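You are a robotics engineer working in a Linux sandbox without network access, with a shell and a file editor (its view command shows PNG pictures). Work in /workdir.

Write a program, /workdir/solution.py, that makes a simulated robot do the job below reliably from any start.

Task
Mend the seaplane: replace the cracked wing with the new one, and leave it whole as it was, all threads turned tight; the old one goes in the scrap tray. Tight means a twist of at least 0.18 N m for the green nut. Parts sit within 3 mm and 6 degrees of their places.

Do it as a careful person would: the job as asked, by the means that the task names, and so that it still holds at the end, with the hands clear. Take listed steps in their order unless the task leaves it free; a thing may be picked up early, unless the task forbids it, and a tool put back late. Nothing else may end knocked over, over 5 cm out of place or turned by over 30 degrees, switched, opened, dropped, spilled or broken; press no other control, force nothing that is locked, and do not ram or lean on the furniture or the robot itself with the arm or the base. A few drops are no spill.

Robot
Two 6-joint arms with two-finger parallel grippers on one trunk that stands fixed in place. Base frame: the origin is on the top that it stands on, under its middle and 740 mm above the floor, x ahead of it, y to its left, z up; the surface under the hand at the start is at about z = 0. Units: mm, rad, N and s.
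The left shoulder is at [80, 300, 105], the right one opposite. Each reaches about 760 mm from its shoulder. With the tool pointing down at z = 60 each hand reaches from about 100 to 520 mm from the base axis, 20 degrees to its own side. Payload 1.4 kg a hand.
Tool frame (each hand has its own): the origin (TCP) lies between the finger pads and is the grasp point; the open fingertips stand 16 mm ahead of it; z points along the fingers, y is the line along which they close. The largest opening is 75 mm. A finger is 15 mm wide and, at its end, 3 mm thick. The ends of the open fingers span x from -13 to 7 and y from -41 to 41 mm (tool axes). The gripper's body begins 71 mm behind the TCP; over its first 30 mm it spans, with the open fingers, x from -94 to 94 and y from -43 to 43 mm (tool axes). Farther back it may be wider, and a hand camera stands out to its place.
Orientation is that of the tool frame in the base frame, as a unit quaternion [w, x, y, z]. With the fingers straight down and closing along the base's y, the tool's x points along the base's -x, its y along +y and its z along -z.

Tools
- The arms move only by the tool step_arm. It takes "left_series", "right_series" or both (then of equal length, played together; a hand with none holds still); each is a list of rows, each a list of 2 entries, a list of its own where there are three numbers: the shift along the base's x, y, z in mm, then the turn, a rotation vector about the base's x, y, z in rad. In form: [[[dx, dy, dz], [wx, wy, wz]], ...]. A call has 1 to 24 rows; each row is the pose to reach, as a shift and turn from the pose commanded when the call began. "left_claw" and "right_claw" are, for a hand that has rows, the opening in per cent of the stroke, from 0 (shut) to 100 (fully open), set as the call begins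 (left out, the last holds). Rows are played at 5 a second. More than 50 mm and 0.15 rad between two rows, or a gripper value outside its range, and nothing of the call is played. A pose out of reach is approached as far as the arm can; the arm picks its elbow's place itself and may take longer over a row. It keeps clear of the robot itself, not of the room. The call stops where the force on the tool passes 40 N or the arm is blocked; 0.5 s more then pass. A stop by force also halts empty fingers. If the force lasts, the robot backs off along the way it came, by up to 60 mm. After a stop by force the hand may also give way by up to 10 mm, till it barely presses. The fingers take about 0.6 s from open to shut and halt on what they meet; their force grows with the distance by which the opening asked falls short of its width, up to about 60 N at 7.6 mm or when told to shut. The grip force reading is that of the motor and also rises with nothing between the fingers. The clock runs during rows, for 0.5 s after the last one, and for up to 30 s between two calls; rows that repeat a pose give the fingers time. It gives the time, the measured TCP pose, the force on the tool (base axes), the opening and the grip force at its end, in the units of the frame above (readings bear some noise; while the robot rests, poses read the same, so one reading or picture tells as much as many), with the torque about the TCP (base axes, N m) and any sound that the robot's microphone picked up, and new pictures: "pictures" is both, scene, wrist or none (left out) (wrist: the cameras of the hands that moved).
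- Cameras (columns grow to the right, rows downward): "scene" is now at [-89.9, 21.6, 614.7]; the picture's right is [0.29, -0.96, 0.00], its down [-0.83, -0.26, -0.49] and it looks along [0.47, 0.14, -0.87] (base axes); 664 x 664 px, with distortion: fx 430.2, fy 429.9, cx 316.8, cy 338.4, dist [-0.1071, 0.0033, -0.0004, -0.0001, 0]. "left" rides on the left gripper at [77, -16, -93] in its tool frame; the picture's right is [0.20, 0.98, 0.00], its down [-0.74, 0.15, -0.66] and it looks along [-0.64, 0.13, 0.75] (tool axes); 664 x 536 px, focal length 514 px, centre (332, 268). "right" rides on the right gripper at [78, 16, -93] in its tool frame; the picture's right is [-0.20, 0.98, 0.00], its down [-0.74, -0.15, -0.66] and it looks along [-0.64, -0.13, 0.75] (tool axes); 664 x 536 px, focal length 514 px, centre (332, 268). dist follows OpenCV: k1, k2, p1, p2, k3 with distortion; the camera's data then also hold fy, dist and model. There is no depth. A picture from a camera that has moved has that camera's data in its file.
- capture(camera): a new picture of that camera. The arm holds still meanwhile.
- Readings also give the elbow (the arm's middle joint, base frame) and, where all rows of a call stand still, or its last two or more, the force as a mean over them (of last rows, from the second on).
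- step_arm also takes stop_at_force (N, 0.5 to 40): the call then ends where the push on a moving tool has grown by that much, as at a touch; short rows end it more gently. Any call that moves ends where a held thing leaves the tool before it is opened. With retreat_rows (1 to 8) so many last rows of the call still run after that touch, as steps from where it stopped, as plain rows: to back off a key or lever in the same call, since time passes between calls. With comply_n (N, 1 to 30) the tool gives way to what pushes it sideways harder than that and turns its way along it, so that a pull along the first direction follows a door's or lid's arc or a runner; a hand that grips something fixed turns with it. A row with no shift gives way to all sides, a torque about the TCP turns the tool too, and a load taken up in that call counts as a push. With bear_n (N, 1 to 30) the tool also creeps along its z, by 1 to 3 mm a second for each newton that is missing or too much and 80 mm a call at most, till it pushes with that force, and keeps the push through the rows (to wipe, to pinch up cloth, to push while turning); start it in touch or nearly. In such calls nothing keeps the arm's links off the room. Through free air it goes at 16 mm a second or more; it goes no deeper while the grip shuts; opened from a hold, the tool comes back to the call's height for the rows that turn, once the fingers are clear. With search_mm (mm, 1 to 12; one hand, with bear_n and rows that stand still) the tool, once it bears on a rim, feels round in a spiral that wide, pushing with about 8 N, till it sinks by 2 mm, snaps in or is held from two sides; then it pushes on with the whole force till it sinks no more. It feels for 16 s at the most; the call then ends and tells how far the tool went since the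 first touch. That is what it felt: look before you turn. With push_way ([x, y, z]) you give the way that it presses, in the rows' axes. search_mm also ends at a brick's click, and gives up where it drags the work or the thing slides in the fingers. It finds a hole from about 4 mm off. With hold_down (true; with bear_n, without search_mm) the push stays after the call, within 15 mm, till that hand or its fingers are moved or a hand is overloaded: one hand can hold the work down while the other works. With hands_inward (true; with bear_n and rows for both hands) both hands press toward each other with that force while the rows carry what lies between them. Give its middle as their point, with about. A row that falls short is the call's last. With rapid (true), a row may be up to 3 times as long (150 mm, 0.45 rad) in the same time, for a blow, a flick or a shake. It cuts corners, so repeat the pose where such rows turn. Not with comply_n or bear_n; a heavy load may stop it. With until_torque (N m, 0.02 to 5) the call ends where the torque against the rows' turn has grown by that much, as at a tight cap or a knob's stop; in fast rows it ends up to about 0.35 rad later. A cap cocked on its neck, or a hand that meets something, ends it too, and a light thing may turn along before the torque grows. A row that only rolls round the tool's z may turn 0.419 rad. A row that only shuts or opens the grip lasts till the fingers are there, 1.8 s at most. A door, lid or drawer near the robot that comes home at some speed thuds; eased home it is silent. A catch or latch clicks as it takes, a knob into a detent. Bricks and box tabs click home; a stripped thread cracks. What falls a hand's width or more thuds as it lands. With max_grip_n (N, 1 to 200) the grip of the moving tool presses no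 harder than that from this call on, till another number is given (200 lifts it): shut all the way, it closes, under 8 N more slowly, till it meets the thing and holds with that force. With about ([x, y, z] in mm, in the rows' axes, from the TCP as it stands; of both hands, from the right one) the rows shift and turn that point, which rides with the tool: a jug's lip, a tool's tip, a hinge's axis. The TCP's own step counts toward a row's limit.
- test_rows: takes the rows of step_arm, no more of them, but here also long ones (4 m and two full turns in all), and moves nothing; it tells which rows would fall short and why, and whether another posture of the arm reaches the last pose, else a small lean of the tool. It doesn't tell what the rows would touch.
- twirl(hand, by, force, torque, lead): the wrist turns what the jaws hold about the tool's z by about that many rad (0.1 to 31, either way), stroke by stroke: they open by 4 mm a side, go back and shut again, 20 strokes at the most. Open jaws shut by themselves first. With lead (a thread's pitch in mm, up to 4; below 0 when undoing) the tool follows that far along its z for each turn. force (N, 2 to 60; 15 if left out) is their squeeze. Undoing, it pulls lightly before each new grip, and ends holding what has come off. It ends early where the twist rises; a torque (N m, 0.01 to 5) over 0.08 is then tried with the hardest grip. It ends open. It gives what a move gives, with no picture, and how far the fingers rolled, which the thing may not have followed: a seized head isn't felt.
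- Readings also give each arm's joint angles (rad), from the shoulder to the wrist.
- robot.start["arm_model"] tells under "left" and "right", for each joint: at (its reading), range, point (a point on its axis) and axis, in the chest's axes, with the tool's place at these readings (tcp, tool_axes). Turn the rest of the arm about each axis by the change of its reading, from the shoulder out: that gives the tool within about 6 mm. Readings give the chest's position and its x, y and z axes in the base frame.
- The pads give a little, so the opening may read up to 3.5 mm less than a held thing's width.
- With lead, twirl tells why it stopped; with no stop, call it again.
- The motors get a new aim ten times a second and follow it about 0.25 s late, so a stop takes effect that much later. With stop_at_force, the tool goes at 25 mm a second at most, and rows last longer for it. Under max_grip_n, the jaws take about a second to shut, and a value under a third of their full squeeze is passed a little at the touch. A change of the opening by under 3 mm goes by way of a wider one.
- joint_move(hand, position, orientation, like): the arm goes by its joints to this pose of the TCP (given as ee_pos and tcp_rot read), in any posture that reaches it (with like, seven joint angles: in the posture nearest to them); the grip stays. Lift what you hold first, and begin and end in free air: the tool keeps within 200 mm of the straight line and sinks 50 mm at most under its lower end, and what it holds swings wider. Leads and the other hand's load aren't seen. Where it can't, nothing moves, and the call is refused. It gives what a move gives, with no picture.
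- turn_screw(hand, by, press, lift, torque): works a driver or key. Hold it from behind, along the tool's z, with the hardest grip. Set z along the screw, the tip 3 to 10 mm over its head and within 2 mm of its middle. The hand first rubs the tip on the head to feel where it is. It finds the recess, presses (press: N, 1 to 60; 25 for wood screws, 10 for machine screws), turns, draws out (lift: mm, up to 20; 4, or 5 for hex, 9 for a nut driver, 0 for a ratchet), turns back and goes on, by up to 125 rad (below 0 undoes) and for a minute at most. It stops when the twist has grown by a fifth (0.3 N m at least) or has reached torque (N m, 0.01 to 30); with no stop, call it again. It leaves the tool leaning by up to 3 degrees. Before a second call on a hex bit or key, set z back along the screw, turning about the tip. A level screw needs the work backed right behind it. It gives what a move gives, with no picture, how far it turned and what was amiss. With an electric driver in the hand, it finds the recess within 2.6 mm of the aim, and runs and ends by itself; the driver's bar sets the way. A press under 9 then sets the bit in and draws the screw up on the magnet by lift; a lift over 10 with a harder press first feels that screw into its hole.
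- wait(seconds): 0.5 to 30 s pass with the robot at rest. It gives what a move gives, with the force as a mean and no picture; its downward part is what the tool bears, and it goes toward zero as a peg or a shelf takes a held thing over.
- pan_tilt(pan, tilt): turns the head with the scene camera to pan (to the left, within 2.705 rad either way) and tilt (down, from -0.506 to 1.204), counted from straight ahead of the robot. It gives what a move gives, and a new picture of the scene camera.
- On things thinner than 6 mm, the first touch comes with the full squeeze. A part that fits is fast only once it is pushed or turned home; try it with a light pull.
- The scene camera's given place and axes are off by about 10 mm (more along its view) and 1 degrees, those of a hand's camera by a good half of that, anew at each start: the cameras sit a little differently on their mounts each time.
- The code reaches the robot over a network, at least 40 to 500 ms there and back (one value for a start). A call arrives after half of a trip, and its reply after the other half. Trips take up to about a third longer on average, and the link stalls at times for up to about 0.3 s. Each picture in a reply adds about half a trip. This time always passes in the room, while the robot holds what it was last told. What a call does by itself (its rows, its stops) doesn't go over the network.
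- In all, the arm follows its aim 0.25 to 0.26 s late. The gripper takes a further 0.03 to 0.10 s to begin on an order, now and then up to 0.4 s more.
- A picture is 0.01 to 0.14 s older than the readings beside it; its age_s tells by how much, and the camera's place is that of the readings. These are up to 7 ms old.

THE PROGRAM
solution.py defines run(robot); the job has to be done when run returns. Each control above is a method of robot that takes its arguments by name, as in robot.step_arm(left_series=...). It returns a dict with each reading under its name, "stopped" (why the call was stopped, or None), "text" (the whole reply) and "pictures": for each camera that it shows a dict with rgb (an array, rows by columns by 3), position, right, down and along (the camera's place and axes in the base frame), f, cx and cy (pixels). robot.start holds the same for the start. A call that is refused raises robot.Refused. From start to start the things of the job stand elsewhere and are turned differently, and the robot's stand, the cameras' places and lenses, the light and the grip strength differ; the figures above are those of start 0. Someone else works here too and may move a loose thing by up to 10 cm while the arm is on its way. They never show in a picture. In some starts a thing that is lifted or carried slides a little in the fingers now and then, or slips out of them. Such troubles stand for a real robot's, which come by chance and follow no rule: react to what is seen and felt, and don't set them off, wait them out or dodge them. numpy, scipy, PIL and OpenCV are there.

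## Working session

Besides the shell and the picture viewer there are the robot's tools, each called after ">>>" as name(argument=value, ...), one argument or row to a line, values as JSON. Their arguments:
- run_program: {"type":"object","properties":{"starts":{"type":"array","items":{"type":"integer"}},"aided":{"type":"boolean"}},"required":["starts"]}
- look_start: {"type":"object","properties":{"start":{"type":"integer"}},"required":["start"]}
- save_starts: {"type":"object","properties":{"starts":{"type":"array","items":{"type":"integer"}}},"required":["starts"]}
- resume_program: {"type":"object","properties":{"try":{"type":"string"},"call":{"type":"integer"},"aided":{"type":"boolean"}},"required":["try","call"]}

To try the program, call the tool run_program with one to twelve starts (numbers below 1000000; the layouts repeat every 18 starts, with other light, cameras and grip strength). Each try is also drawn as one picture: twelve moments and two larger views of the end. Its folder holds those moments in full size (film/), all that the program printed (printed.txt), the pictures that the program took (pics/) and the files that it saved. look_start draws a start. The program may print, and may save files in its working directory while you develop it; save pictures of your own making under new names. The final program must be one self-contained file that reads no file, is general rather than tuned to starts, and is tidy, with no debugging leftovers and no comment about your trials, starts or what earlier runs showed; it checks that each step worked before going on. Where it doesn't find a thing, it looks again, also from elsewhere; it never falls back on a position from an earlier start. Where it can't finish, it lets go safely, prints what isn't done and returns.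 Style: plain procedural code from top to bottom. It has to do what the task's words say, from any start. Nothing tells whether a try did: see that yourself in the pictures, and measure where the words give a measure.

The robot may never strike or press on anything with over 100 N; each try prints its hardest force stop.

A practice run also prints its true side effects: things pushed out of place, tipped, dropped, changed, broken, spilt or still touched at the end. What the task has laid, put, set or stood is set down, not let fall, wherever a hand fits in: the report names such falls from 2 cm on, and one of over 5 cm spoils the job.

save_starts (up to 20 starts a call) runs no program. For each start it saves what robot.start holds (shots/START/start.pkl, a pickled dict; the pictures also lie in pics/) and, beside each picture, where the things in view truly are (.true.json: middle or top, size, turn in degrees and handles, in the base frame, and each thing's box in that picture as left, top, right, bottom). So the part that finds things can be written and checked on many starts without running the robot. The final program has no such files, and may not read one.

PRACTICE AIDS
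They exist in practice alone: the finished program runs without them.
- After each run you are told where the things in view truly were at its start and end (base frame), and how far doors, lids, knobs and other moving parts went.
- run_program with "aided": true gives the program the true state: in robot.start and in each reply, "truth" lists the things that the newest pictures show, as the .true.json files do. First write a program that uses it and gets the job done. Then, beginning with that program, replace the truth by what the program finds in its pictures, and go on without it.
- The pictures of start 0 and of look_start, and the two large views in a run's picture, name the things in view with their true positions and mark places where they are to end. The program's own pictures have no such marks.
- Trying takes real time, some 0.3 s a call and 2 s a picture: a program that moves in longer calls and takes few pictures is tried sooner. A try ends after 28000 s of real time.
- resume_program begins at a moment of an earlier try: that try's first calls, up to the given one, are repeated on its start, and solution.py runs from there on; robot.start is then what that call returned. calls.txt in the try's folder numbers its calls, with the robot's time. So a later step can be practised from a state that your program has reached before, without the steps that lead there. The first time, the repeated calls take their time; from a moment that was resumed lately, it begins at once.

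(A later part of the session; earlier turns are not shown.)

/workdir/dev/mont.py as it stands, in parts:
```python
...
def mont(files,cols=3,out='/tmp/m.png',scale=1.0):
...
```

>>> run_program(
  starts=[504,505,506,507,508,509,510,511,512,513,514,515],
)

```text
start 504: the program ran to its end; ended at 1330 s after 668 calls; force stops 0; side effects: none; picture: runs/044_start504/film.png
truly, at the start (base frame, mm): seaplane body middle [259.0, 82.0, 70.0], turned -70.0 degrees; new wing middle [385.0, 329.0, 19.0], turned 33.0 degrees; cabin block middle [228.0, 71.0, 100.0], turned -70.0 degrees; yellow wing middle [228.0, 71.0, 123.0], turned -70.0 degrees; green nut middle [217.0, 102.0, 136.0], turned -70.0 degrees; green nut middle [239.0, 40.0, 136.0], turned -70.0 degrees; cracked wing middle [228.0, 71.0, 77.0], turned -70.0 degrees; scrap top [355.0, -120.0, 4.0], turned -90.0 degrees; wing rest middle [385.0, 329.0, 7.0], turned -57.0 degrees; scrap tray middle [355.0, -120.0, 14.0], turned -90.0 degrees; seaplane leaflet middle [645.0, 175.0, 133.0], turned -87.0 degrees
truly, at the end (base frame, mm): seaplane body middle [263.0, 67.0, 70.0], turned -89.0 degrees; new wing middle [230.0, 66.0, 77.0], turned -89.0 degrees; cabin block middle [230.0, 66.0, 100.0], turned -89.0 degrees; yellow wing middle [229.0, 66.0, 123.0], turned -89.0 degrees; green nut middle [229.0, 99.0, 136.0], turned -156.0 degrees; green nut middle [231.0, 33.0, 136.0], turned -7.0 degrees; cracked wing middle [354.0, -119.0, 9.0], turned 179.0 degrees; scrap top [355.0, -120.0, 4.0], turned -90.0 degrees; wing rest middle [385.0, 329.0, 7.0], turned -57.0 degrees; scrap tray middle [355.0, -120.0, 14.0], turned -90.0 degrees
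The seaplane is mended: the new wing is on, both nuts are tight, the cracked wing is in the tray.

start 505: the program ran to its end; ended at 1322 s after 681 calls; force stops 0; side effects: none; picture: runs/044_start505/film.png
truly, at the start (base frame, mm): seaplane body middle [213.0, -7.0, 70.0], turned -91.0 degrees; new wing middle [233.0, 191.0, 19.0], turned 5.0 degrees; cabin block middle [180.0, -6.0, 100.0], turned -91.0 degrees; yellow wing middle [180.0, -6.0, 123.0], turned -91.0 degrees; green nut middle [181.0, 27.0, 136.0], turned -91.0 degrees; green nut middle [179.0, -39.0, 136.0], turned -91.0 degrees; cracked wing middle [180.0, -6.0, 77.0], turned -91.0 degrees; scrap top [355.0, -220.0, 4.0], turned -90.0 degrees; scrap tray middle [355.0, -220.0, 14.0], turned -90.0 degrees; wing rest middle [233.0, 191.0, 7.0], turned -85.0 degrees; seaplane leaflet middle [663.0, -27.0, 133.0], turned -90.0 degrees
truly, at the end (base frame, mm): seaplane body middle [208.0, -15.0, 70.0], turned -102.0 degrees; new wing middle [176.0, -8.0, 77.0], turned -102.0 degrees; cabin block middle [176.0, -7.0, 100.0], turned -102.0 degrees; yellow wing middle [175.0, -8.0, 123.0], turned -101.0 degrees; green nut middle [182.0, 25.0, 136.0], turned 61.0 degrees; green nut middle [169.0, -40.0, 136.0], turned -32.0 degrees; cracked wing middle [360.0, -219.0, 9.0], turned -180.0 degrees; scrap top [355.0, -222.0, 4.0], turned -90.0 degrees; scrap tray middle [355.0, -222.0, 14.0], turned -90.0 degrees; wing rest middle [233.0, 191.0, 7.0], turned -85.0 degrees
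The seaplane is mended: the new wing is on, both nuts are tight, the cracked wing is in the tray.

start 506: the program ran to its end; ended at 1378 s after 744 calls; force stops 0; side effects: none; picture: runs/044_start506/film.png
truly, at the start (base frame, mm): seaplane body middle [282.0, -35.0, 70.0], turned -117.0 degrees; new wing middle [251.0, 180.0, 19.0], turned 9.0 degrees; cabin block middle [253.0, -20.0, 100.0], turned -117.0 degrees; yellow wing middle [253.0, -20.0, 123.0], turned -117.0 degrees; green nut middle [268.0, 10.0, 136.0], turned -117.0 degrees; green nut middle [238.0, -49.0, 136.0], turned -117.0 degrees; cracked wing middle [253.0, -20.0, 77.0], turned -117.0 degrees; scrap top [355.0, -270.0, 4.0], turned -90.0 degrees; scrap tray middle [355.0, -270.0, 14.0], turned -90.0 degrees; wing rest middle [251.0, 180.0, 7.0], turned -81.0 degrees; seaplane leaflet middle [639.0, -60.0, 133.0], turned -89.0 degrees
truly, at the end (base frame, mm): seaplane body middle [272.0, -44.0, 70.0], turned -127.0 degrees; new wing middle [246.0, -23.0, 77.0], turned -127.0 degrees; cabin block middle [246.0, -23.0, 100.0], turned -127.0 degrees; yellow wing middle [245.0, -24.0, 123.0], turned -126.0 degrees; green nut middle [265.0, 3.0, 136.0], turned -96.0 degrees; green nut middle [226.0, -50.0, 136.0], turned 9.0 degrees; cracked wing middle [355.0, -271.0, 9.0], turned 180.0 degrees; scrap top [355.0, -274.0, 4.0], turned -90.0 degrees; scrap tray middle [355.0, -274.0, 14.0], turned -90.0 degrees; wing rest middle [251.0, 180.0, 7.0], turned -81.0 degrees
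The seaplane is mended: the new wing is on, both nuts are tight, the cracked wing is in the tray.

start 507: the program ran to its end; ended at 1717 s after 727 calls; force stops 0; side effects: none; picture: runs/044_start507/film.png
truly, at the start (base frame, mm): seaplane body middle [321.0, 38.0, 70.0], turned -79.0 degrees; new wing middle [380.0, 294.0, 19.0], turned 0.0 degrees; cabin block middle [289.0, 31.0, 100.0], turned -79.0 degrees; yellow wing middle [289.0, 31.0, 123.0], turned -79.0 degrees; green nut middle [282.0, 64.0, 136.0], turned -79.0 degrees; green nut middle [295.0, -1.0, 136.0], turned -79.0 degrees; cracked wing middle [289.0, 31.0, 77.0], turned -79.0 degrees; scrap top [355.0, -170.0, 4.0], turned -90.0 degrees; wing rest middle [380.0, 294.0, 7.0], turned -90.0 degrees; scrap tray middle [355.0, -170.0, 14.0], turned -90.0 degrees; seaplane leaflet middle [654.0, -31.0, 133.0], turned -88.0 degrees
truly, at the end (base frame, mm): seaplane body middle [317.0, 33.0, 70.0], turned -90.0 degrees; new wing middle [284.0, 33.0, 77.0], turned -90.0 degrees; cabin block middle [284.0, 33.0, 100.0], turned -90.0 degrees; yellow wing middle [284.0, 33.0, 123.0], turned -89.0 degrees; green nut middle [284.0, 65.0, 136.0], turned -122.0 degrees; green nut middle [284.0, -1.0, 136.0], turned 31.0 degrees; cracked wing middle [357.0, -168.0, 9.0], turned -180.0 degrees; scrap top [355.0, -170.0, 4.0], turned -90.0 degrees; wing rest middle [380.0, 294.0, 7.0], turned -90.0 degrees; scrap tray middle [355.0, -170.0, 14.0], turned -90.0 degrees
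The seaplane is mended: the new wing is on, both nuts are tight, the cracked wing is in the tray.

start 508: the program ran to its end; ended at 1428 s after 687 calls; force stops 0; side effects: none; picture: runs/044_start508/film.png
truly, at the start (base frame, mm): seaplane body middle [233.0, -64.0, 70.0], turned -126.0 degrees; new wing middle [189.0, 152.0, 19.0], turned 7.0 degrees; cabin block middle [206.0, -45.0, 100.0], turned -126.0 degrees; yellow wing middle [206.0, -45.0, 123.0], turned -126.0 degrees; green nut middle [226.0, -18.0, 136.0], turned -126.0 degrees; green nut middle [187.0, -71.0, 136.0], turned -126.0 degrees; cracked wing middle [206.0, -45.0, 77.0], turned -126.0 degrees; scrap top [305.0, -320.0, 4.0], turned -90.0 degrees; scrap tray middle [305.0, -320.0, 14.0], turned -90.0 degrees; wing rest middle [189.0, 152.0, 7.0], turned -83.0 degrees; seaplane leaflet middle [606.0, -68.0, 133.0], turned -89.0 degrees
truly, at the end (base frame, mm): seaplane body middle [220.0, -67.0, 70.0], turned -136.0 degrees; new wing middle [197.0, -42.0, 77.0], turned -137.0 degrees; cabin block middle [197.0, -42.0, 100.0], turned -137.0 degrees; yellow wing middle [197.0, -43.0, 123.0], turned -136.0 degrees; green nut middle [221.0, -20.0, 136.0], turned -7.0 degrees; green nut middle [173.0, -65.0, 136.0], turned -39.0 degrees; cracked wing middle [305.0, -321.0, 9.0], turned 179.0 degrees; scrap top [305.0, -320.0, 4.0], turned -90.0 degrees; scrap tray middle [305.0, -320.0, 14.0], turned -90.0 degrees; wing rest middle [189.0, 152.0, 7.0], turned -83.0 degrees
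The seaplane is mended: the new wing is on, both nuts are tight, the cracked wing is in the tray.

start 509: the program ran to its end; ended at 1471 s after 768 calls; force stops 0; side effects: none; picture: runs/044_start509/film.png
truly, at the start (base frame, mm): seaplane body middle [333.0, -14.0, 70.0], turned -112.0 degrees; new wing middle [229.0, 175.0, 19.0], turned 2.0 degrees; cabin block middle [302.0, -1.0, 100.0], turned -112.0 degrees; yellow wing middle [302.0, -1.0, 123.0], turned -112.0 degrees; green nut middle [315.0, 29.0, 136.0], turned -112.0 degrees; green nut middle [290.0, -32.0, 136.0], turned -112.0 degrees; cracked wing middle [302.0, -1.0, 77.0], turned -112.0 degrees; scrap top [355.0, -270.0, 4.0], turned -90.0 degrees; scrap tray middle [355.0, -270.0, 14.0], turned -90.0 degrees; wing rest middle [229.0, 175.0, 7.0], turned -88.0 degrees; seaplane leaflet middle [625.0, 29.0, 133.0], turned -88.0 degrees
truly, at the end (base frame, mm): seaplane body middle [333.0, -23.0, 70.0], turned -124.0 degrees; new wing middle [306.0, -5.0, 77.0], turned -125.0 degrees; cabin block middle [306.0, -4.0, 100.0], turned -125.0 degrees; yellow wing middle [305.0, -4.0, 123.0], turned -124.0 degrees; green nut middle [325.0, 23.0, 136.0], turned 44.0 degrees; green nut middle [287.0, -31.0, 136.0], turned 101.0 degrees; cracked wing middle [352.0, -271.0, 9.0], turned -180.0 degrees; scrap top [355.0, -270.0, 4.0], turned -90.0 degrees; scrap tray middle [355.0, -270.0, 14.0], turned -90.0 degrees; wing rest middle [229.0, 175.0, 7.0], turned -88.0 degrees
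The seaplane is mended: the new wing is on, both nuts are tight, the cracked wing is in the tray.

start 510: the program ran to its end; ended at 1521 s after 735 calls; force stops 0; side effects: none; picture: runs/044_start510/film.png
truly, at the start (base frame, mm): seaplane body middle [251.0, 22.0, 70.0], turned -93.0 degrees; new wing middle [248.0, 197.0, 19.0], turned -21.0 degrees; cabin block middle [217.0, 24.0, 100.0], turned -93.0 degrees; yellow wing middle [217.0, 24.0, 123.0], turned -93.0 degrees; green nut middle [219.0, 57.0, 136.0], turned -93.0 degrees; green nut middle [215.0, -9.0, 136.0], turned -93.0 degrees; cracked wing middle [217.0, 24.0, 77.0], turned -93.0 degrees; scrap top [355.0, -270.0, 4.0], turned -90.0 degrees; scrap tray middle [355.0, -270.0, 14.0], turned -90.0 degrees; wing rest middle [248.0, 197.0, 7.0], turned -111.0 degrees; seaplane leaflet middle [642.0, -26.0, 133.0], turned -89.0 degrees
truly, at the end (base frame, mm): seaplane body middle [249.0, 18.0, 70.0], turned -99.0 degrees; new wing middle [216.0, 24.0, 77.0], turned -100.0 degrees; cabin block middle [216.0, 24.0, 100.0], turned -100.0 degrees; yellow wing middle [216.0, 24.0, 123.0], turned -98.0 degrees; green nut middle [221.0, 56.0, 136.0], turned 58.0 degrees; green nut middle [211.0, -9.0, 136.0], turned -78.0 degrees; cracked wing middle [358.0, -279.0, 9.0], turned 179.0 degrees; scrap top [356.0, -278.0, 4.0], turned -90.0 degrees; scrap tray middle [356.0, -278.0, 14.0], turned -90.0 degrees; wing rest middle [248.0, 197.0, 7.0], turned -111.0 degrees
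The seaplane is mended: the new wing is on, both nuts are tight, the cracked wing is in the tray.

start 511: the program ran to its end; ended at 1511 s after 744 calls; force stops 0; side effects: none; picture: runs/044_start511/film.png
truly, at the start (base frame, mm): seaplane body middle [349.0, 31.0, 70.0], turned -63.0 degrees; new wing middle [294.0, 267.0, 19.0], turned -14.0 degrees; cabin block middle [319.0, 16.0, 100.0], turned -63.0 degrees; yellow wing middle [319.0, 16.0, 123.0], turned -63.0 degrees; green nut middle [304.0, 46.0, 136.0], turned -63.0 degrees; green nut middle [334.0, -13.0, 136.0], turned -63.0 degrees; cracked wing middle [319.0, 16.0, 77.0], turned -63.0 degrees; scrap top [355.0, -170.0, 4.0], turned -90.0 degrees; wing rest middle [294.0, 267.0, 7.0], turned -104.0 degrees; scrap tray middle [355.0, -170.0, 14.0], turned -90.0 degrees; seaplane leaflet middle [638.0, 88.0, 133.0], turned -89.0 degrees
truly, at the end (base frame, mm): seaplane body middle [351.0, 28.0, 70.0], turned -71.0 degrees; new wing middle [319.0, 18.0, 77.0], turned -72.0 degrees; cabin block middle [319.0, 17.0, 100.0], turned -72.0 degrees; yellow wing middle [319.0, 17.0, 123.0], turned -71.0 degrees; green nut middle [309.0, 48.0, 136.0], turned 44.0 degrees; green nut middle [330.0, -14.0, 136.0], turned -26.0 degrees; cracked wing middle [358.0, -170.0, 9.0], turned -1.0 degrees; scrap top [355.0, -170.0, 4.0], turned -90.0 degrees; wing rest middle [294.0, 267.0, 7.0], turned -104.0 degrees; scrap tray middle [355.0, -170.0, 14.0], turned -90.0 degrees
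The seaplane is mended: the new wing is on, both nuts are tight, the cracked wing is in the tray.

start 512: the program ran to its end; ended at 1633 s after 706 calls; force stops 0; side effects: none; picture: runs/044_start512/film.png
truly, at the start (base frame, mm): seaplane body middle [279.0, -62.0, 70.0], turned -116.0 degrees; new wing middle [223.0, 144.0, 19.0], turned 6.0 degrees; cabin block middle [249.0, -47.0, 100.0], turned -116.0 degrees; yellow wing middle [249.0, -47.0, 123.0], turned -116.0 degrees; green nut middle [264.0, -18.0, 136.0], turned -116.0 degrees; green nut middle [234.0, -77.0, 136.0], turned -116.0 degrees; cracked wing middle [249.0, -47.0, 77.0], turned -116.0 degrees; scrap top [355.0, -270.0, 4.0], turned -90.0 degrees; scrap tray middle [355.0, -270.0, 14.0], turned -90.0 degrees; wing rest middle [223.0, 144.0, 7.0], turned -84.0 degrees; seaplane leaflet middle [615.0, 67.0, 133.0], turned -82.0 degrees
truly, at the end (base frame, mm): seaplane body middle [272.0, -72.0, 70.0], turned -123.0 degrees; new wing middle [244.0, -54.0, 77.0], turned -124.0 degrees; cabin block middle [244.0, -54.0, 100.0], turned -124.0 degrees; yellow wing middle [244.0, -54.0, 123.0], turned -122.0 degrees; green nut middle [262.0, -26.0, 136.0], turned -84.0 degrees; green nut middle [227.0, -82.0, 136.0], turned 7.0 degrees; cracked wing middle [353.0, -267.0, 9.0], turned -179.0 degrees; scrap top [355.0, -270.0, 4.0], turned -90.0 degrees; scrap tray middle [355.0, -270.0, 14.0], turned -90.0 degrees; wing rest middle [223.0, 144.0, 7.0], turned -84.0 degrees
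The seaplane is mended: the new wing is on, both nuts are tight, the cracked wing is in the tray.

start 513: the program ran to its end; ended at 1471 s after 736 calls; force stops 0; side effects: none; picture: runs/044_start513/film.png
truly, at the start (base frame, mm): seaplane body middle [285.0, 0.0, 70.0], turned -76.0 degrees; new wing middle [325.0, 165.0, 19.0], turned 8.0 degrees; cabin block middle [253.0, -8.0, 100.0], turned -76.0 degrees; yellow wing middle [253.0, -8.0, 123.0], turned -76.0 degrees; green nut middle [245.0, 24.0, 136.0], turned -76.0 degrees; green nut middle [261.0, -40.0, 136.0], turned -76.0 degrees; cracked wing middle [253.0, -8.0, 77.0], turned -76.0 degrees; scrap top [355.0, -270.0, 4.0], turned -90.0 degrees; scrap tray middle [355.0, -270.0, 14.0], turned -90.0 degrees; wing rest middle [325.0, 165.0, 7.0], turned -82.0 degrees; seaplane leaflet middle [637.0, -55.0, 133.0], turned -90.0 degrees
truly, at the end (base frame, mm): seaplane body middle [284.0, -2.0, 70.0], turned -79.0 degrees; new wing middle [251.0, -7.0, 77.0], turned -79.0 degrees; cabin block middle [252.0, -8.0, 100.0], turned -79.0 degrees; yellow wing middle [251.0, -8.0, 123.0], turned -78.0 degrees; green nut middle [245.0, 24.0, 136.0], turned 28.0 degrees; green nut middle [258.0, -40.0, 136.0], turned 40.0 degrees; cracked wing middle [352.0, -268.0, 9.0], turned -1.0 degrees; scrap top [355.0, -270.0, 4.0], turned -90.0 degrees; scrap tray middle [355.0, -270.0, 14.0], turned -90.0 degrees; wing rest middle [325.0, 165.0, 7.0], turned -82.0 degrees
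The seaplane is mended: the new wing is on, both nuts are tight, the cracked wing is in the tray.

start 514: the program ran to its end; ended at 1392 s after 702 calls; force stops 0; side effects: none; picture: runs/044_start514/film.png
truly, at the start (base frame, mm): seaplane body middle [210.0, 30.0, 70.0], turned -93.0 degrees; new wing middle [326.0, 206.0, 19.0], turned -18.0 degrees; cabin block middle [177.0, 32.0, 100.0], turned -93.0 degrees; yellow wing middle [177.0, 32.0, 123.0], turned -93.0 degrees; green nut middle [179.0, 65.0, 136.0], turned -93.0 degrees; green nut middle [175.0, -1.0, 136.0], turned -93.0 degrees; cracked wing middle [177.0, 32.0, 77.0], turned -93.0 degrees; scrap top [355.0, -270.0, 4.0], turned -90.0 degrees; scrap tray middle [355.0, -270.0, 14.0], turned -90.0 degrees; wing rest middle [326.0, 206.0, 7.0], turned -108.0 degrees; seaplane leaflet middle [604.0, 52.0, 133.0], turned -95.0 degrees
truly, at the end (base frame, mm): seaplane body middle [209.0, 29.0, 70.0], turned -97.0 degrees; new wing middle [176.0, 33.0, 77.0], turned -98.0 degrees; cabin block middle [177.0, 33.0, 100.0], turned -98.0 degrees; yellow wing middle [176.0, 33.0, 123.0], turned -96.0 degrees; green nut middle [181.0, 66.0, 136.0], turned -21.0 degrees; green nut middle [172.0, 0.0, 136.0], turned 71.0 degrees; cracked wing middle [357.0, -271.0, 9.0], turned 180.0 degrees; scrap top [355.0, -270.0, 4.0], turned -90.0 degrees; scrap tray middle [355.0, -270.0, 14.0], turned -90.0 degrees; wing rest middle [326.0, 206.0, 7.0], turned -108.0 degrees
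The seaplane is mended: the new wing is on, both nuts are tight, the cracked wing is in the tray.

start 515: the program ran to its end; ended at 1296 s after 655 calls; force stops 0; side effects: none; picture: runs/044_start515/film.png
truly, at the start (base frame, mm): seaplane body middle [197.0, 64.0, 70.0], turned -93.0 degrees; new wing middle [376.0, 278.0, 19.0], turned -7.0 degrees; cabin block middle [164.0, 66.0, 100.0], turned -93.0 degrees; yellow wing middle [164.0, 66.0, 123.0], turned -93.0 degrees; green nut middle [166.0, 99.0, 136.0], turned -93.0 degrees; green nut middle [162.0, 33.0, 136.0], turned -93.0 degrees; cracked wing middle [164.0, 66.0, 77.0], turned -93.0 degrees; scrap top [355.0, -170.0, 4.0], turned -90.0 degrees; wing rest middle [376.0, 278.0, 7.0], turned -97.0 degrees; scrap tray middle [355.0, -170.0, 14.0], turned -90.0 degrees; seaplane leaflet middle [637.0, 100.0, 133.0], turned -92.0 degrees
truly, at the end (base frame, mm): seaplane body middle [193.0, 58.0, 70.0], turned -102.0 degrees; new wing middle [161.0, 64.0, 77.0], turned -102.0 degrees; cabin block middle [161.0, 64.0, 100.0], turned -102.0 degrees; yellow wing middle [161.0, 64.0, 123.0], turned -102.0 degrees; green nut middle [167.0, 97.0, 136.0], turned 32.0 degrees; green nut middle [154.0, 32.0, 136.0], turned 61.0 degrees; cracked wing middle [357.0, -172.0, 9.0], turned 179.0 degrees; scrap top [355.0, -170.0, 4.0], turned -90.0 degrees; wing rest middle [376.0, 278.0, 7.0], turned -97.0 degrees; scrap tray middle [355.0, -170.0, 14.0], turned -90.0 degrees
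The seaplane is mended: the new wing is on, both nuts are tight, the cracked wing is in the tray.
```

View /workdir/runs/044_start504/film.png

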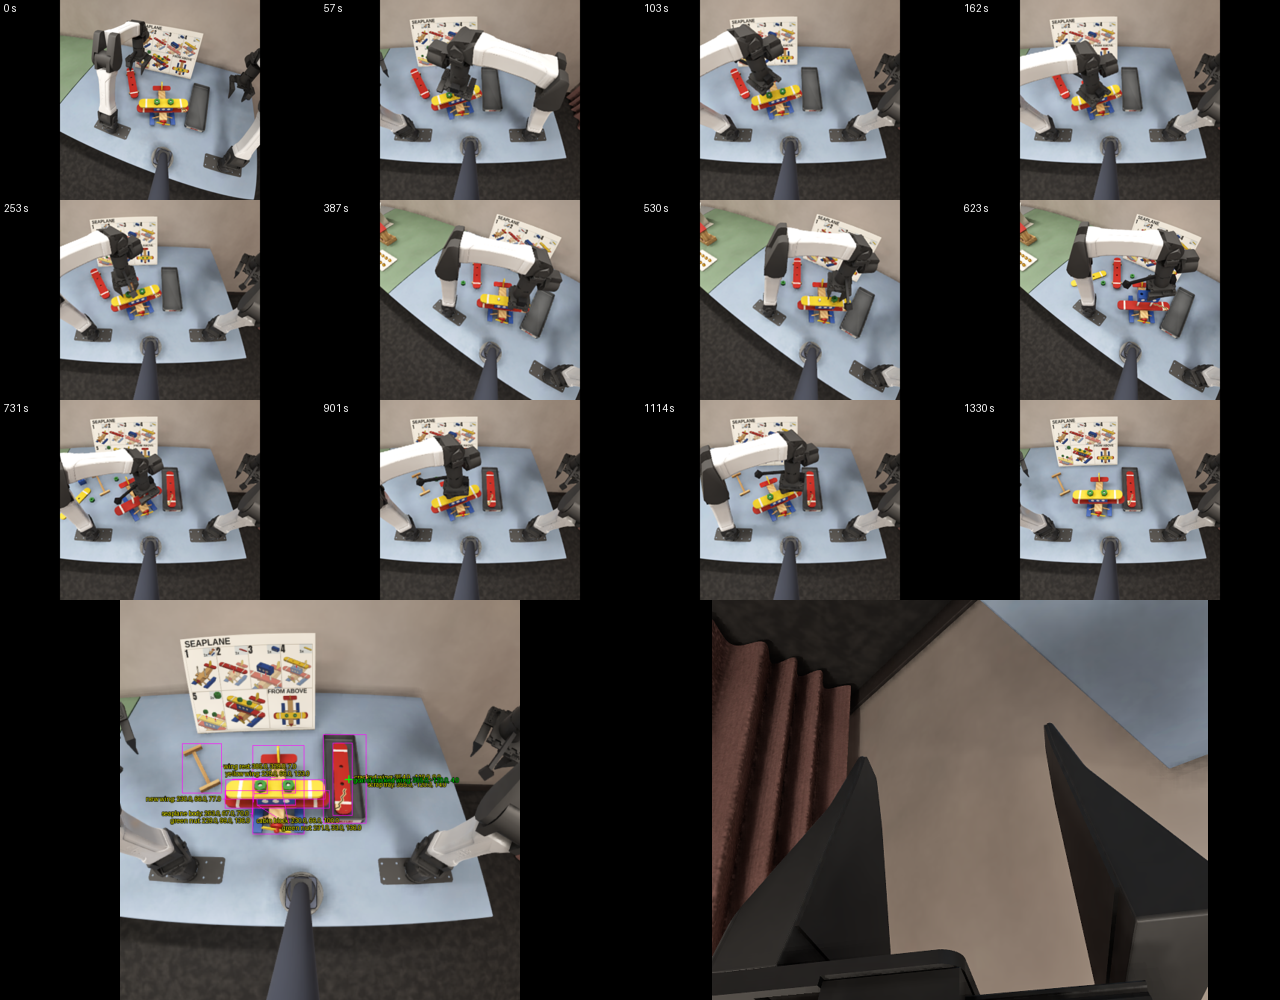

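```bash
cd /workdir && sed -n '300,303p' runs/044_start507/calls.txt | cut -c1-400; for d in runs/044_start*; do echo $d heads $(grep -c pan_tilt $d/calls.txt) left $(grep -c -i -E "left the tool" $d/calls.txt) sounds $(grep -c -i -E "thud|crack|click" $d/calls.txt) stopped $(grep -c -i stopped $d/calls.txt); done; for s in 400 402 411 410 418 429; do echo $s $(grep -c pan_tilt runs/043_start$s/calls.txt); done; md5sum solution.py
```

```text
300 743.0 s step_arm
301 745.1 s step_arm
302 746.7 s step_arm
303 748.4 s step_arm
runs/044_start504 heads 11 left 0 sounds 0 stopped 0
runs/044_start505 heads 11 left 0 sounds 0 stopped 0
runs/044_start506 heads 11 left 0 sounds 0 stopped 0
runs/044_start507 heads 14 left 0 sounds 0 stopped 0
runs/044_start508 heads 11 left 0 sounds 0 stopped 0
runs/044_start509 heads 11 left 0 sounds 0 stopped 0
runs/044_start510 heads 13 left 0 sounds 0 stopped 0
runs/044_start511 heads 11 left 0 sounds 0 stopped 0
runs/044_start512 heads 11 left 0 sounds 0 stopped 0
runs/044_start513 heads 11 left 0 sounds 0 stopped 0
runs/044_start514 heads 13 left 0 sounds 0 stopped 0
runs/044_start515 heads 11 left 0 sounds 0 stopped 0
400 11
402 11
411 15
410 15
418 12
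429 11
e47fb35543cafeb99288b4903953ea42  solution.py
```

>>> run_program(
  starts=[516,517,518,519,520,521,7204,7215,31337,90001,123456,777777],
)

```text
start 516: the program ran to its end; ended at 1440 s after 679 calls; force stops 0; side effects: none; picture: runs/045_start516/film.png
truly, at the start (base frame, mm): seaplane body middle [197.0, 22.0, 70.0], turned -103.0 degrees; new wing middle [300.0, 247.0, 19.0], turned 9.0 degrees; cabin block middle [165.0, 29.0, 100.0], turned -103.0 degrees; yellow wing middle [165.0, 29.0, 123.0], turned -103.0 degrees; green nut middle [172.0, 62.0, 136.0], turned -103.0 degrees; green nut middle [157.0, -3.0, 136.0], turned -103.0 degrees; cracked wing middle [165.0, 29.0, 77.0], turned -103.0 degrees; scrap top [305.0, -220.0, 4.0], turned -90.0 degrees; wing rest middle [300.0, 247.0, 7.0], turned -81.0 degrees; scrap tray middle [305.0, -220.0, 14.0], turned -90.0 degrees; seaplane leaflet middle [564.0, 129.0, 133.0], turned -88.0 degrees
truly, at the end (base frame, mm): seaplane body middle [202.0, 21.0, 70.0], turned -112.0 degrees; new wing middle [171.0, 33.0, 77.0], turned -112.0 degrees; cabin block middle [171.0, 33.0, 100.0], turned -113.0 degrees; yellow wing middle [171.0, 34.0, 123.0], turned -111.0 degrees; green nut middle [184.0, 64.0, 136.0], turned 49.0 degrees; green nut middle [159.0, 3.0, 136.0], turned 0.0 degrees; cracked wing middle [304.0, -222.0, 9.0], turned -180.0 degrees; scrap top [305.0, -220.0, 4.0], turned -90.0 degrees; wing rest middle [300.0, 247.0, 7.0], turned -81.0 degrees; scrap tray middle [305.0, -220.0, 14.0], turned -90.0 degrees; seaplane leaflet middle [564.0, 129.0, 133.0], turned -88.0 degrees
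The seaplane is mended: the new wing is on, both nuts are tight, the cracked wing is in the tray.

start 517: the program ran to its end; ended at 1778 s after 775 calls; force stops 0; side effects: none; picture: runs/045_start517/film.png
truly, at the start (base frame, mm): seaplane body middle [334.0, 79.0, 70.0], turned -95.0 degrees; new wing middle [271.0, 227.0, 19.0], turned 5.0 degrees; cabin block middle [301.0, 82.0, 100.0], turned -95.0 degrees; yellow wing middle [301.0, 82.0, 123.0], turned -95.0 degrees; green nut middle [304.0, 115.0, 136.0], turned -95.0 degrees; green nut middle [298.0, 50.0, 136.0], turned -95.0 degrees; cracked wing middle [301.0, 82.0, 77.0], turned -95.0 degrees; scrap top [355.0, -170.0, 4.0], turned -90.0 degrees; scrap tray middle [355.0, -170.0, 14.0], turned -90.0 degrees; wing rest middle [271.0, 227.0, 7.0], turned -85.0 degrees; seaplane leaflet middle [614.0, 165.0, 133.0], turned -98.0 degrees
truly, at the end (base frame, mm): seaplane body middle [337.0, 72.0, 70.0], turned -103.0 degrees; new wing middle [304.0, 80.0, 77.0], turned -103.0 degrees; cabin block middle [304.0, 80.0, 100.0], turned -103.0 degrees; yellow wing middle [304.0, 80.0, 123.0], turned -102.0 degrees; green nut middle [311.0, 112.0, 136.0], turned -127.0 degrees; green nut middle [297.0, 48.0, 136.0], turned 70.0 degrees; cracked wing middle [356.0, -169.0, 9.0], turned 179.0 degrees; scrap top [355.0, -170.0, 4.0], turned -90.0 degrees; wing rest middle [271.0, 227.0, 7.0], turned -85.0 degrees; scrap tray middle [355.0, -170.0, 14.0], turned -90.0 degrees
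The seaplane is mended: the new wing is on, both nuts are tight, the cracked wing is in the tray.

start 518: the program ran to its end; ended at 1426 s after 721 calls; force stops 0; side effects: none; picture: runs/045_start518/film.png
truly, at the start (base frame, mm): seaplane body middle [295.0, 88.0, 70.0], turned -55.0 degrees; new wing middle [300.0, 299.0, 19.0], turned -9.0 degrees; cabin block middle [267.0, 69.0, 100.0], turned -55.0 degrees; yellow wing middle [267.0, 69.0, 123.0], turned -55.0 degrees; green nut middle [248.0, 96.0, 136.0], turned -55.0 degrees; green nut middle [286.0, 42.0, 136.0], turned -55.0 degrees; cracked wing middle [267.0, 69.0, 77.0], turned -55.0 degrees; scrap top [355.0, -170.0, 4.0], turned -90.0 degrees; wing rest middle [300.0, 299.0, 7.0], turned -99.0 degrees; scrap tray middle [355.0, -170.0, 14.0], turned -90.0 degrees; seaplane leaflet middle [651.0, 123.0, 133.0], turned -89.0 degrees
truly, at the end (base frame, mm): seaplane body middle [299.0, 85.0, 70.0], turned -57.0 degrees; new wing middle [272.0, 67.0, 77.0], turned -58.0 degrees; cabin block middle [271.0, 67.0, 100.0], turned -58.0 degrees; yellow wing middle [271.0, 67.0, 123.0], turned -57.0 degrees; green nut middle [253.0, 95.0, 136.0], turned 45.0 degrees; green nut middle [289.0, 40.0, 136.0], turned 8.0 degrees; cracked wing middle [359.0, -170.0, 9.0], turned 1.0 degrees; scrap top [355.0, -170.0, 4.0], turned -90.0 degrees; wing rest middle [300.0, 299.0, 7.0], turned -99.0 degrees; scrap tray middle [355.0, -170.0, 14.0], turned -90.0 degrees
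The seaplane is mended: the new wing is on, both nuts are tight, the cracked wing is in the tray.

start 519: the program ran to its end; ended at 1544 s after 747 calls; force stops 0; side effects: none; picture: runs/045_start519/film.png
truly, at the start (base frame, mm): seaplane body middle [384.0, -106.0, 70.0], turned -101.0 degrees; new wing middle [221.0, 155.0, 19.0], turned 0.0 degrees; cabin block middle [352.0, -100.0, 100.0], turned -101.0 degrees; yellow wing middle [352.0, -100.0, 123.0], turned -101.0 degrees; green nut middle [358.0, -67.0, 136.0], turned -101.0 degrees; green nut middle [346.0, -132.0, 136.0], turned -101.0 degrees; cracked wing middle [352.0, -100.0, 77.0], turned -101.0 degrees; scrap top [355.0, -270.0, 4.0], turned -90.0 degrees; scrap tray middle [355.0, -270.0, 14.0], turned -90.0 degrees; wing rest middle [221.0, 155.0, 7.0], turned -90.0 degrees; seaplane leaflet middle [646.0, -41.0, 133.0], turned -94.0 degrees
truly, at the end (base frame, mm): seaplane body middle [376.0, -112.0, 70.0], turned -110.0 degrees; new wing middle [345.0, -100.0, 77.0], turned -111.0 degrees; cabin block middle [345.0, -100.0, 100.0], turned -111.0 degrees; yellow wing middle [345.0, -101.0, 123.0], turned -110.0 degrees; green nut middle [356.0, -70.0, 136.0], turned -49.0 degrees; green nut middle [334.0, -132.0, 136.0], turned 64.0 degrees; cracked wing middle [356.0, -267.0, 9.0], turned -180.0 degrees; scrap top [355.0, -270.0, 4.0], turned -90.0 degrees; scrap tray middle [355.0, -270.0, 14.0], turned -90.0 degrees; wing rest middle [221.0, 155.0, 7.0], turned -90.0 degrees
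The seaplane is mended: the new wing is on, both nuts are tight, the cracked wing is in the tray.

start 520: the program ran to its end; ended at 1568 s after 730 calls; force stops 0; side effects: none; picture: runs/045_start520/film.png
truly, at the start (base frame, mm): seaplane body middle [339.0, 93.0, 70.0], turned -129.0 degrees; new wing middle [285.0, 331.0, 19.0], turned -20.0 degrees; cabin block middle [313.0, 114.0, 100.0], turned -129.0 degrees; yellow wing middle [313.0, 114.0, 123.0], turned -129.0 degrees; green nut middle [333.0, 140.0, 136.0], turned -129.0 degrees; green nut middle [292.0, 88.0, 136.0], turned -129.0 degrees; cracked wing middle [313.0, 114.0, 77.0], turned -129.0 degrees; scrap top [305.0, -120.0, 4.0], turned -90.0 degrees; wing rest middle [285.0, 331.0, 7.0], turned -110.0 degrees; scrap tray middle [305.0, -120.0, 14.0], turned -90.0 degrees; seaplane leaflet middle [602.0, 63.0, 133.0], turned -89.0 degrees
truly, at the end (base frame, mm): seaplane body middle [326.0, 86.0, 70.0], turned -141.0 degrees; new wing middle [305.0, 111.0, 77.0], turned 39.0 degrees; cabin block middle [305.0, 112.0, 100.0], turned -141.0 degrees; yellow wing middle [305.0, 112.0, 123.0], turned -140.0 degrees; green nut middle [331.0, 133.0, 136.0], turned 10.0 degrees; green nut middle [280.0, 91.0, 136.0], turned 34.0 degrees; cracked wing middle [307.0, -122.0, 9.0], turned -180.0 degrees; scrap top [305.0, -120.0, 4.0], turned -90.0 degrees; wing rest middle [285.0, 331.0, 7.0], turned -110.0 degrees; scrap tray middle [305.0, -120.0, 14.0], turned -90.0 degrees
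The seaplane is mended: the new wing is on, both nuts are tight, the cracked wing is in the tray.

start 521: the program ran to its end; ended at 1421 s after 704 calls; force stops 0; side effects: none; picture: runs/045_start521/film.png
truly, at the start (base frame, mm): seaplane body middle [242.0, 20.0, 70.0], turned -126.0 degrees; new wing middle [325.0, 260.0, 19.0], turned 18.0 degrees; cabin block middle [215.0, 39.0, 100.0], turned -126.0 degrees; yellow wing middle [215.0, 39.0, 123.0], turned -126.0 degrees; green nut middle [235.0, 66.0, 136.0], turned -126.0 degrees; green nut middle [196.0, 13.0, 136.0], turned -126.0 degrees; cracked wing middle [215.0, 39.0, 77.0], turned -126.0 degrees; scrap top [355.0, -220.0, 4.0], turned -90.0 degrees; wing rest middle [325.0, 260.0, 7.0], turned -72.0 degrees; scrap tray middle [355.0, -220.0, 14.0], turned -90.0 degrees; seaplane leaflet middle [646.0, -28.0, 133.0], turned -92.0 degrees
truly, at the end (base frame, mm): seaplane body middle [242.0, 18.0, 70.0], turned -136.0 degrees; new wing middle [220.0, 41.0, 77.0], turned -137.0 degrees; cabin block middle [220.0, 41.0, 100.0], turned -137.0 degrees; yellow wing middle [219.0, 42.0, 123.0], turned -136.0 degrees; green nut middle [243.0, 64.0, 136.0], turned 9.0 degrees; green nut middle [196.0, 19.0, 136.0], turned -7.0 degrees; cracked wing middle [355.0, -219.0, 9.0], turned -180.0 degrees; scrap top [355.0, -220.0, 4.0], turned -90.0 degrees; wing rest middle [325.0, 260.0, 7.0], turned -72.0 degrees; scrap tray middle [355.0, -220.0, 14.0], turned -90.0 degrees
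The seaplane is mended: the new wing is on, both nuts are tight, the cracked wing is in the tray.

start 7204: the program ran to its end; ended at 1420 s after 682 calls; force stops 0; side effects: none; picture: runs/045_start7204/film.png
truly, at the start (base frame, mm): seaplane body middle [233.0, -64.0, 70.0], turned -126.0 degrees; new wing middle [189.0, 152.0, 19.0], turned 7.0 degrees; cabin block middle [206.0, -45.0, 100.0], turned -126.0 degrees; yellow wing middle [206.0, -45.0, 123.0], turned -126.0 degrees; green nut middle [226.0, -18.0, 136.0], turned -126.0 degrees; green nut middle [187.0, -71.0, 136.0], turned -126.0 degrees; cracked wing middle [206.0, -45.0, 77.0], turned -126.0 degrees; scrap top [305.0, -320.0, 4.0], turned -90.0 degrees; scrap tray middle [305.0, -320.0, 14.0], turned -90.0 degrees; wing rest middle [189.0, 152.0, 7.0], turned -83.0 degrees; seaplane leaflet middle [606.0, -68.0, 133.0], turned -89.0 degrees
truly, at the end (base frame, mm): seaplane body middle [218.0, -69.0, 70.0], turned -139.0 degrees; new wing middle [196.0, -43.0, 77.0], turned -139.0 degrees; cabin block middle [196.0, -43.0, 100.0], turned -139.0 degrees; yellow wing middle [196.0, -44.0, 123.0], turned -138.0 degrees; green nut middle [221.0, -22.0, 136.0], turned -130.0 degrees; green nut middle [171.0, -65.0, 136.0], turned -34.0 degrees; cracked wing middle [304.0, -321.0, 9.0], turned 179.0 degrees; scrap top [305.0, -320.0, 4.0], turned -90.0 degrees; scrap tray middle [305.0, -320.0, 14.0], turned -90.0 degrees; wing rest middle [189.0, 152.0, 7.0], turned -83.0 degrees
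The seaplane is mended: the new wing is on, both nuts are tight, the cracked wing is in the tray.

start 7215: the program ran to its end; ended at 1575 s after 723 calls; force stops 0; side effects: none; picture: runs/045_start7215/film.png
truly, at the start (base frame, mm): seaplane body middle [384.0, -106.0, 70.0], turned -101.0 degrees; new wing middle [221.0, 155.0, 19.0], turned 0.0 degrees; cabin block middle [352.0, -100.0, 100.0], turned -101.0 degrees; yellow wing middle [352.0, -100.0, 123.0], turned -101.0 degrees; green nut middle [358.0, -67.0, 136.0], turned -101.0 degrees; green nut middle [346.0, -132.0, 136.0], turned -101.0 degrees; cracked wing middle [352.0, -100.0, 77.0], turned -101.0 degrees; scrap top [355.0, -270.0, 4.0], turned -90.0 degrees; scrap tray middle [355.0, -270.0, 14.0], turned -90.0 degrees; wing rest middle [221.0, 155.0, 7.0], turned -90.0 degrees; seaplane leaflet middle [646.0, -41.0, 133.0], turned -94.0 degrees
truly, at the end (base frame, mm): seaplane body middle [382.0, -109.0, 70.0], turned -104.0 degrees; new wing middle [350.0, -101.0, 77.0], turned 76.0 degrees; cabin block middle [350.0, -100.0, 100.0], turned -104.0 degrees; yellow wing middle [350.0, -101.0, 123.0], turned -103.0 degrees; green nut middle [358.0, -69.0, 136.0], turned 20.0 degrees; green nut middle [342.0, -133.0, 136.0], turned 64.0 degrees; cracked wing middle [354.0, -268.0, 9.0], turned -179.0 degrees; scrap top [355.0, -270.0, 4.0], turned -90.0 degrees; scrap tray middle [355.0, -270.0, 14.0], turned -90.0 degrees; wing rest middle [221.0, 155.0, 7.0], turned -90.0 degrees
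The seaplane is mended: the new wing is on, both nuts are tight, the cracked wing is in the tray.

start 31337: the program ran to its end; ended at 1310 s after 696 calls; force stops 0; side effects: none; picture: runs/045_start31337/film.png
truly, at the start (base frame, mm): seaplane body middle [242.0, 20.0, 70.0], turned -126.0 degrees; new wing middle [325.0, 260.0, 19.0], turned 18.0 degrees; cabin block middle [215.0, 39.0, 100.0], turned -126.0 degrees; yellow wing middle [215.0, 39.0, 123.0], turned -126.0 degrees; green nut middle [235.0, 66.0, 136.0], turned -126.0 degrees; green nut middle [196.0, 13.0, 136.0], turned -126.0 degrees; cracked wing middle [215.0, 39.0, 77.0], turned -126.0 degrees; scrap top [355.0, -220.0, 4.0], turned -90.0 degrees; wing rest middle [325.0, 260.0, 7.0], turned -72.0 degrees; scrap tray middle [355.0, -220.0, 14.0], turned -90.0 degrees; seaplane leaflet middle [646.0, -28.0, 133.0], turned -92.0 degrees
truly, at the end (base frame, mm): seaplane body middle [236.0, 16.0, 70.0], turned -140.0 degrees; new wing middle [214.0, 41.0, 77.0], turned -141.0 degrees; cabin block middle [215.0, 41.0, 100.0], turned -141.0 degrees; yellow wing middle [214.0, 41.0, 123.0], turned -140.0 degrees; green nut middle [240.0, 62.0, 136.0], turned 0.0 degrees; green nut middle [189.0, 20.0, 136.0], turned 118.0 degrees; cracked wing middle [357.0, -221.0, 9.0], turned -180.0 degrees; scrap top [355.0, -220.0, 4.0], turned -90.0 degrees; wing rest middle [325.0, 260.0, 7.0], turned -72.0 degrees; scrap tray middle [355.0, -220.0, 14.0], turned -90.0 degrees
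The seaplane is mended: the new wing is on, both nuts are tight, the cracked wing is in the tray.

start 90001: the program ran to its end; ended at 1565 s after 692 calls; force stops 0; side effects: none; picture: runs/045_start90001/film.png
truly, at the start (base frame, mm): seaplane body middle [213.0, -7.0, 70.0], turned -91.0 degrees; new wing middle [233.0, 191.0, 19.0], turned 5.0 degrees; cabin block middle [180.0, -6.0, 100.0], turned -91.0 degrees; yellow wing middle [180.0, -6.0, 123.0], turned -91.0 degrees; green nut middle [181.0, 27.0, 136.0], turned -91.0 degrees; green nut middle [179.0, -39.0, 136.0], turned -91.0 degrees; cracked wing middle [180.0, -6.0, 77.0], turned -91.0 degrees; scrap top [355.0, -220.0, 4.0], turned -90.0 degrees; scrap tray middle [355.0, -220.0, 14.0], turned -90.0 degrees; wing rest middle [233.0, 191.0, 7.0], turned -85.0 degrees; seaplane leaflet middle [663.0, -27.0, 133.0], turned -90.0 degrees
truly, at the end (base frame, mm): seaplane body middle [215.0, -16.0, 70.0], turned -101.0 degrees; new wing middle [182.0, -9.0, 77.0], turned -101.0 degrees; cabin block middle [182.0, -9.0, 100.0], turned -101.0 degrees; yellow wing middle [182.0, -10.0, 123.0], turned -100.0 degrees; green nut middle [188.0, 23.0, 136.0], turned 62.0 degrees; green nut middle [176.0, -42.0, 136.0], turned 17.0 degrees; cracked wing middle [352.0, -217.0, 9.0], turned 180.0 degrees; scrap top [355.0, -220.0, 4.0], turned -90.0 degrees; scrap tray middle [355.0, -220.0, 14.0], turned -90.0 degrees; wing rest middle [233.0, 191.0, 7.0], turned -85.0 degrees
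The seaplane is mended: the new wing is on, both nuts are tight, the cracked wing is in the tray.

start 123456: the program ran to its end; ended at 1400 s after 709 calls; force stops 0; side effects: none; picture: runs/045_start123456/film.png
truly, at the start (base frame, mm): seaplane body middle [197.0, 22.0, 70.0], turned -103.0 degrees; new wing middle [300.0, 247.0, 19.0], turned 9.0 degrees; cabin block middle [165.0, 29.0, 100.0], turned -103.0 degrees; yellow wing middle [165.0, 29.0, 123.0], turned -103.0 degrees; green nut middle [172.0, 62.0, 136.0], turned -103.0 degrees; green nut middle [157.0, -3.0, 136.0], turned -103.0 degrees; cracked wing middle [165.0, 29.0, 77.0], turned -103.0 degrees; scrap top [305.0, -220.0, 4.0], turned -90.0 degrees; wing rest middle [300.0, 247.0, 7.0], turned -81.0 degrees; scrap tray middle [305.0, -220.0, 14.0], turned -90.0 degrees; seaplane leaflet middle [564.0, 129.0, 133.0], turned -88.0 degrees
truly, at the end (base frame, mm): seaplane body middle [199.0, 16.0, 70.0], turned -114.0 degrees; new wing middle [169.0, 29.0, 77.0], turned -114.0 degrees; cabin block middle [168.0, 29.0, 100.0], turned -115.0 degrees; yellow wing middle [168.0, 30.0, 123.0], turned -113.0 degrees; green nut middle [182.0, 60.0, 136.0], turned 42.0 degrees; green nut middle [155.0, -1.0, 136.0], turned 44.0 degrees; cracked wing middle [309.0, -217.0, 9.0], turned -179.0 degrees; scrap top [305.0, -220.0, 4.0], turned -90.0 degrees; wing rest middle [300.0, 247.0, 7.0], turned -81.0 degrees; scrap tray middle [305.0, -220.0, 14.0], turned -90.0 degrees; seaplane leaflet middle [564.0, 129.0, 133.0], turned -88.0 degrees
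The seaplane is mended: the new wing is on, both nuts are tight, the cracked wing is in the tray.

start 777777: the program ran to its end; ended at 1396 s after 720 calls; force stops 0; side effects: none; picture: runs/045_start777777/film.png
truly, at the start (base frame, mm): seaplane body middle [384.0, -106.0, 70.0], turned -101.0 degrees; new wing middle [221.0, 155.0, 19.0], turned 0.0 degrees; cabin block middle [352.0, -100.0, 100.0], turned -101.0 degrees; yellow wing middle [352.0, -100.0, 123.0], turned -101.0 degrees; green nut middle [358.0, -67.0, 136.0], turned -101.0 degrees; green nut middle [346.0, -132.0, 136.0], turned -101.0 degrees; cracked wing middle [352.0, -100.0, 77.0], turned -101.0 degrees; scrap top [355.0, -270.0, 4.0], turned -90.0 degrees; scrap tray middle [355.0, -270.0, 14.0], turned -90.0 degrees; wing rest middle [221.0, 155.0, 7.0], turned -90.0 degrees; seaplane leaflet middle [646.0, -41.0, 133.0], turned -94.0 degrees
truly, at the end (base frame, mm): seaplane body middle [377.0, -117.0, 70.0], turned -118.0 degrees; new wing middle [348.0, -101.0, 77.0], turned 61.0 degrees; cabin block middle [348.0, -101.0, 100.0], turned -119.0 degrees; yellow wing middle [348.0, -101.0, 123.0], turned -118.0 degrees; green nut middle [363.0, -72.0, 136.0], turned -55.0 degrees; green nut middle [332.0, -131.0, 136.0], turned 57.0 degrees; cracked wing middle [357.0, -273.0, 9.0], turned -179.0 degrees; scrap top [355.0, -275.0, 4.0], turned -90.0 degrees; scrap tray middle [355.0, -275.0, 14.0], turned -90.0 degrees; wing rest middle [221.0, 155.0, 7.0], turned -90.0 degrees
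The seaplane is mended: the new wing is on, both nuts are tight, the cracked wing is in the tray.
```

```bash
cd /workdir && md5sum solution.py runs/045_start516/solution.py && for d in runs/04[45]_start*; do n=$(grep -c pan_tilt $d/calls.txt); [ $n -ne 11 ] && echo $d $n: $(ls $d/pics | grep scene.png | cut -c1-3 | tr '\n' ' '); done; echo normal: $(ls runs/044_start504/pics | grep scene.png | cut -c1-3 | tr '\n' ' '); ls -d runs/03[3-9]_* runs/040_* | while read d; do if ! grep -q "dev hook" $d/solution.py; then echo "$d $(cut -c1-70 $d/printed.txt | head -1)"; fi; done | awk '{print substr($1,6,3), $2, $3, $4, $5}' | sort | uniq -c; for d in runs/0[0-2]*_* runs/03[0-2]_*; do grep -q -E "dev hook|truth" $d/solution.py || echo $d $(head -c 80 $d/printed.txt); done | head
```

```text
e47fb35543cafeb99288b4903953ea42  solution.py
e47fb35543cafeb99288b4903953ea42  runs/045_start516/solution.py
runs/044_start507 14: 000 006 034 035 036 037 164 310 330 352 363 385 563 564 575
runs/044_start510 13: 000 006 033 034 035 036 174 310 329 348 358 379 440 441
runs/044_start514 13: 000 006 035 036 037 038 168 300 319 338 349 371 574 575
runs/045_start123456 13: 000 006 035 036 037 038 169 301 319 341 352 374 583 584
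runs/045_start517 14: 000 006 035 036 037 038 172 302 321 341 352 375 608 609 620
runs/045_start518 13: 000 006 035 036 037 038 173 316 336 356 367 389 474 475
runs/045_start519 14: 000 006 034 035 036 037 174 304 320 341 352 375 407 469 470
runs/045_start520 14: 000 006 034 035 036 037 169 303 321 346 356 377 408 409 420
runs/045_start521 14: 000 006 034 035 036 037 160 292 311 335 345 367 400 401 409
runs/045_start90001 13: 000 006 033 034 035 036 164 291 308 328 339 363 562 563
normal: 000 006 034 035 036 037 157 291 310 331 343 365
     12 033 The seaplane is mended:
      1 035 Stopped: the second nut
     11 035 The seaplane is mended:
      1 040 Stopped: the hands could
      1 040 Stopped: there is no
      7 040 The seaplane is mended:
```

```bash
cd /workdir && cat > /tmp/f.py <<'E'
import glob,sys,cv2,numpy as np
sys.path.insert(0,'/workdir/dev'); from mont import mont
ev=[('044_start507',563),('044_start510',440),('044_start514',574),('045_start123456',583),('045_start517',608),('045_start518',474),('045_start519',407),('045_start519',469),('045_start520',408),('045_start521',400),('045_start90001',562)]
ims=[]
for d,n in ev:
    fs=sorted(glob.glob(f'/workdir/runs/{d}/pics/*.png')); k=[i for i,f in enumerate(fs) if f.endswith(f'{n}_scene.png')][0]
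    for f in (fs[k-1],fs[k]):
        im=cv2.imread(f)
        im=cv2.resize(im[130:510,95:565] if 'scene' in f else im,(332,268),interpolation=cv2.INTER_AREA)
        cv2.putText(im,d[9:]+' '+f.split('/')[-1][:-4],(4,16),0,0.5,(255,0,255),1); ims.append(im)
mont(ims,4)
E
python3 /tmp/f.py; ls -d runs/00[0-4]_* ; for d in runs/001_* ; do wc -l $d/calls.txt $d/solution.py; done
```

```text
runs/002_start0
runs/003_start1
runs/004_start0
runs/004_start1
runs/004_start17
runs/004_start8
0 totalwc: 'runs/001_*/calls.txt': No such file or directory
wc: 'runs/001_*/solution.py': No such file or directory
```

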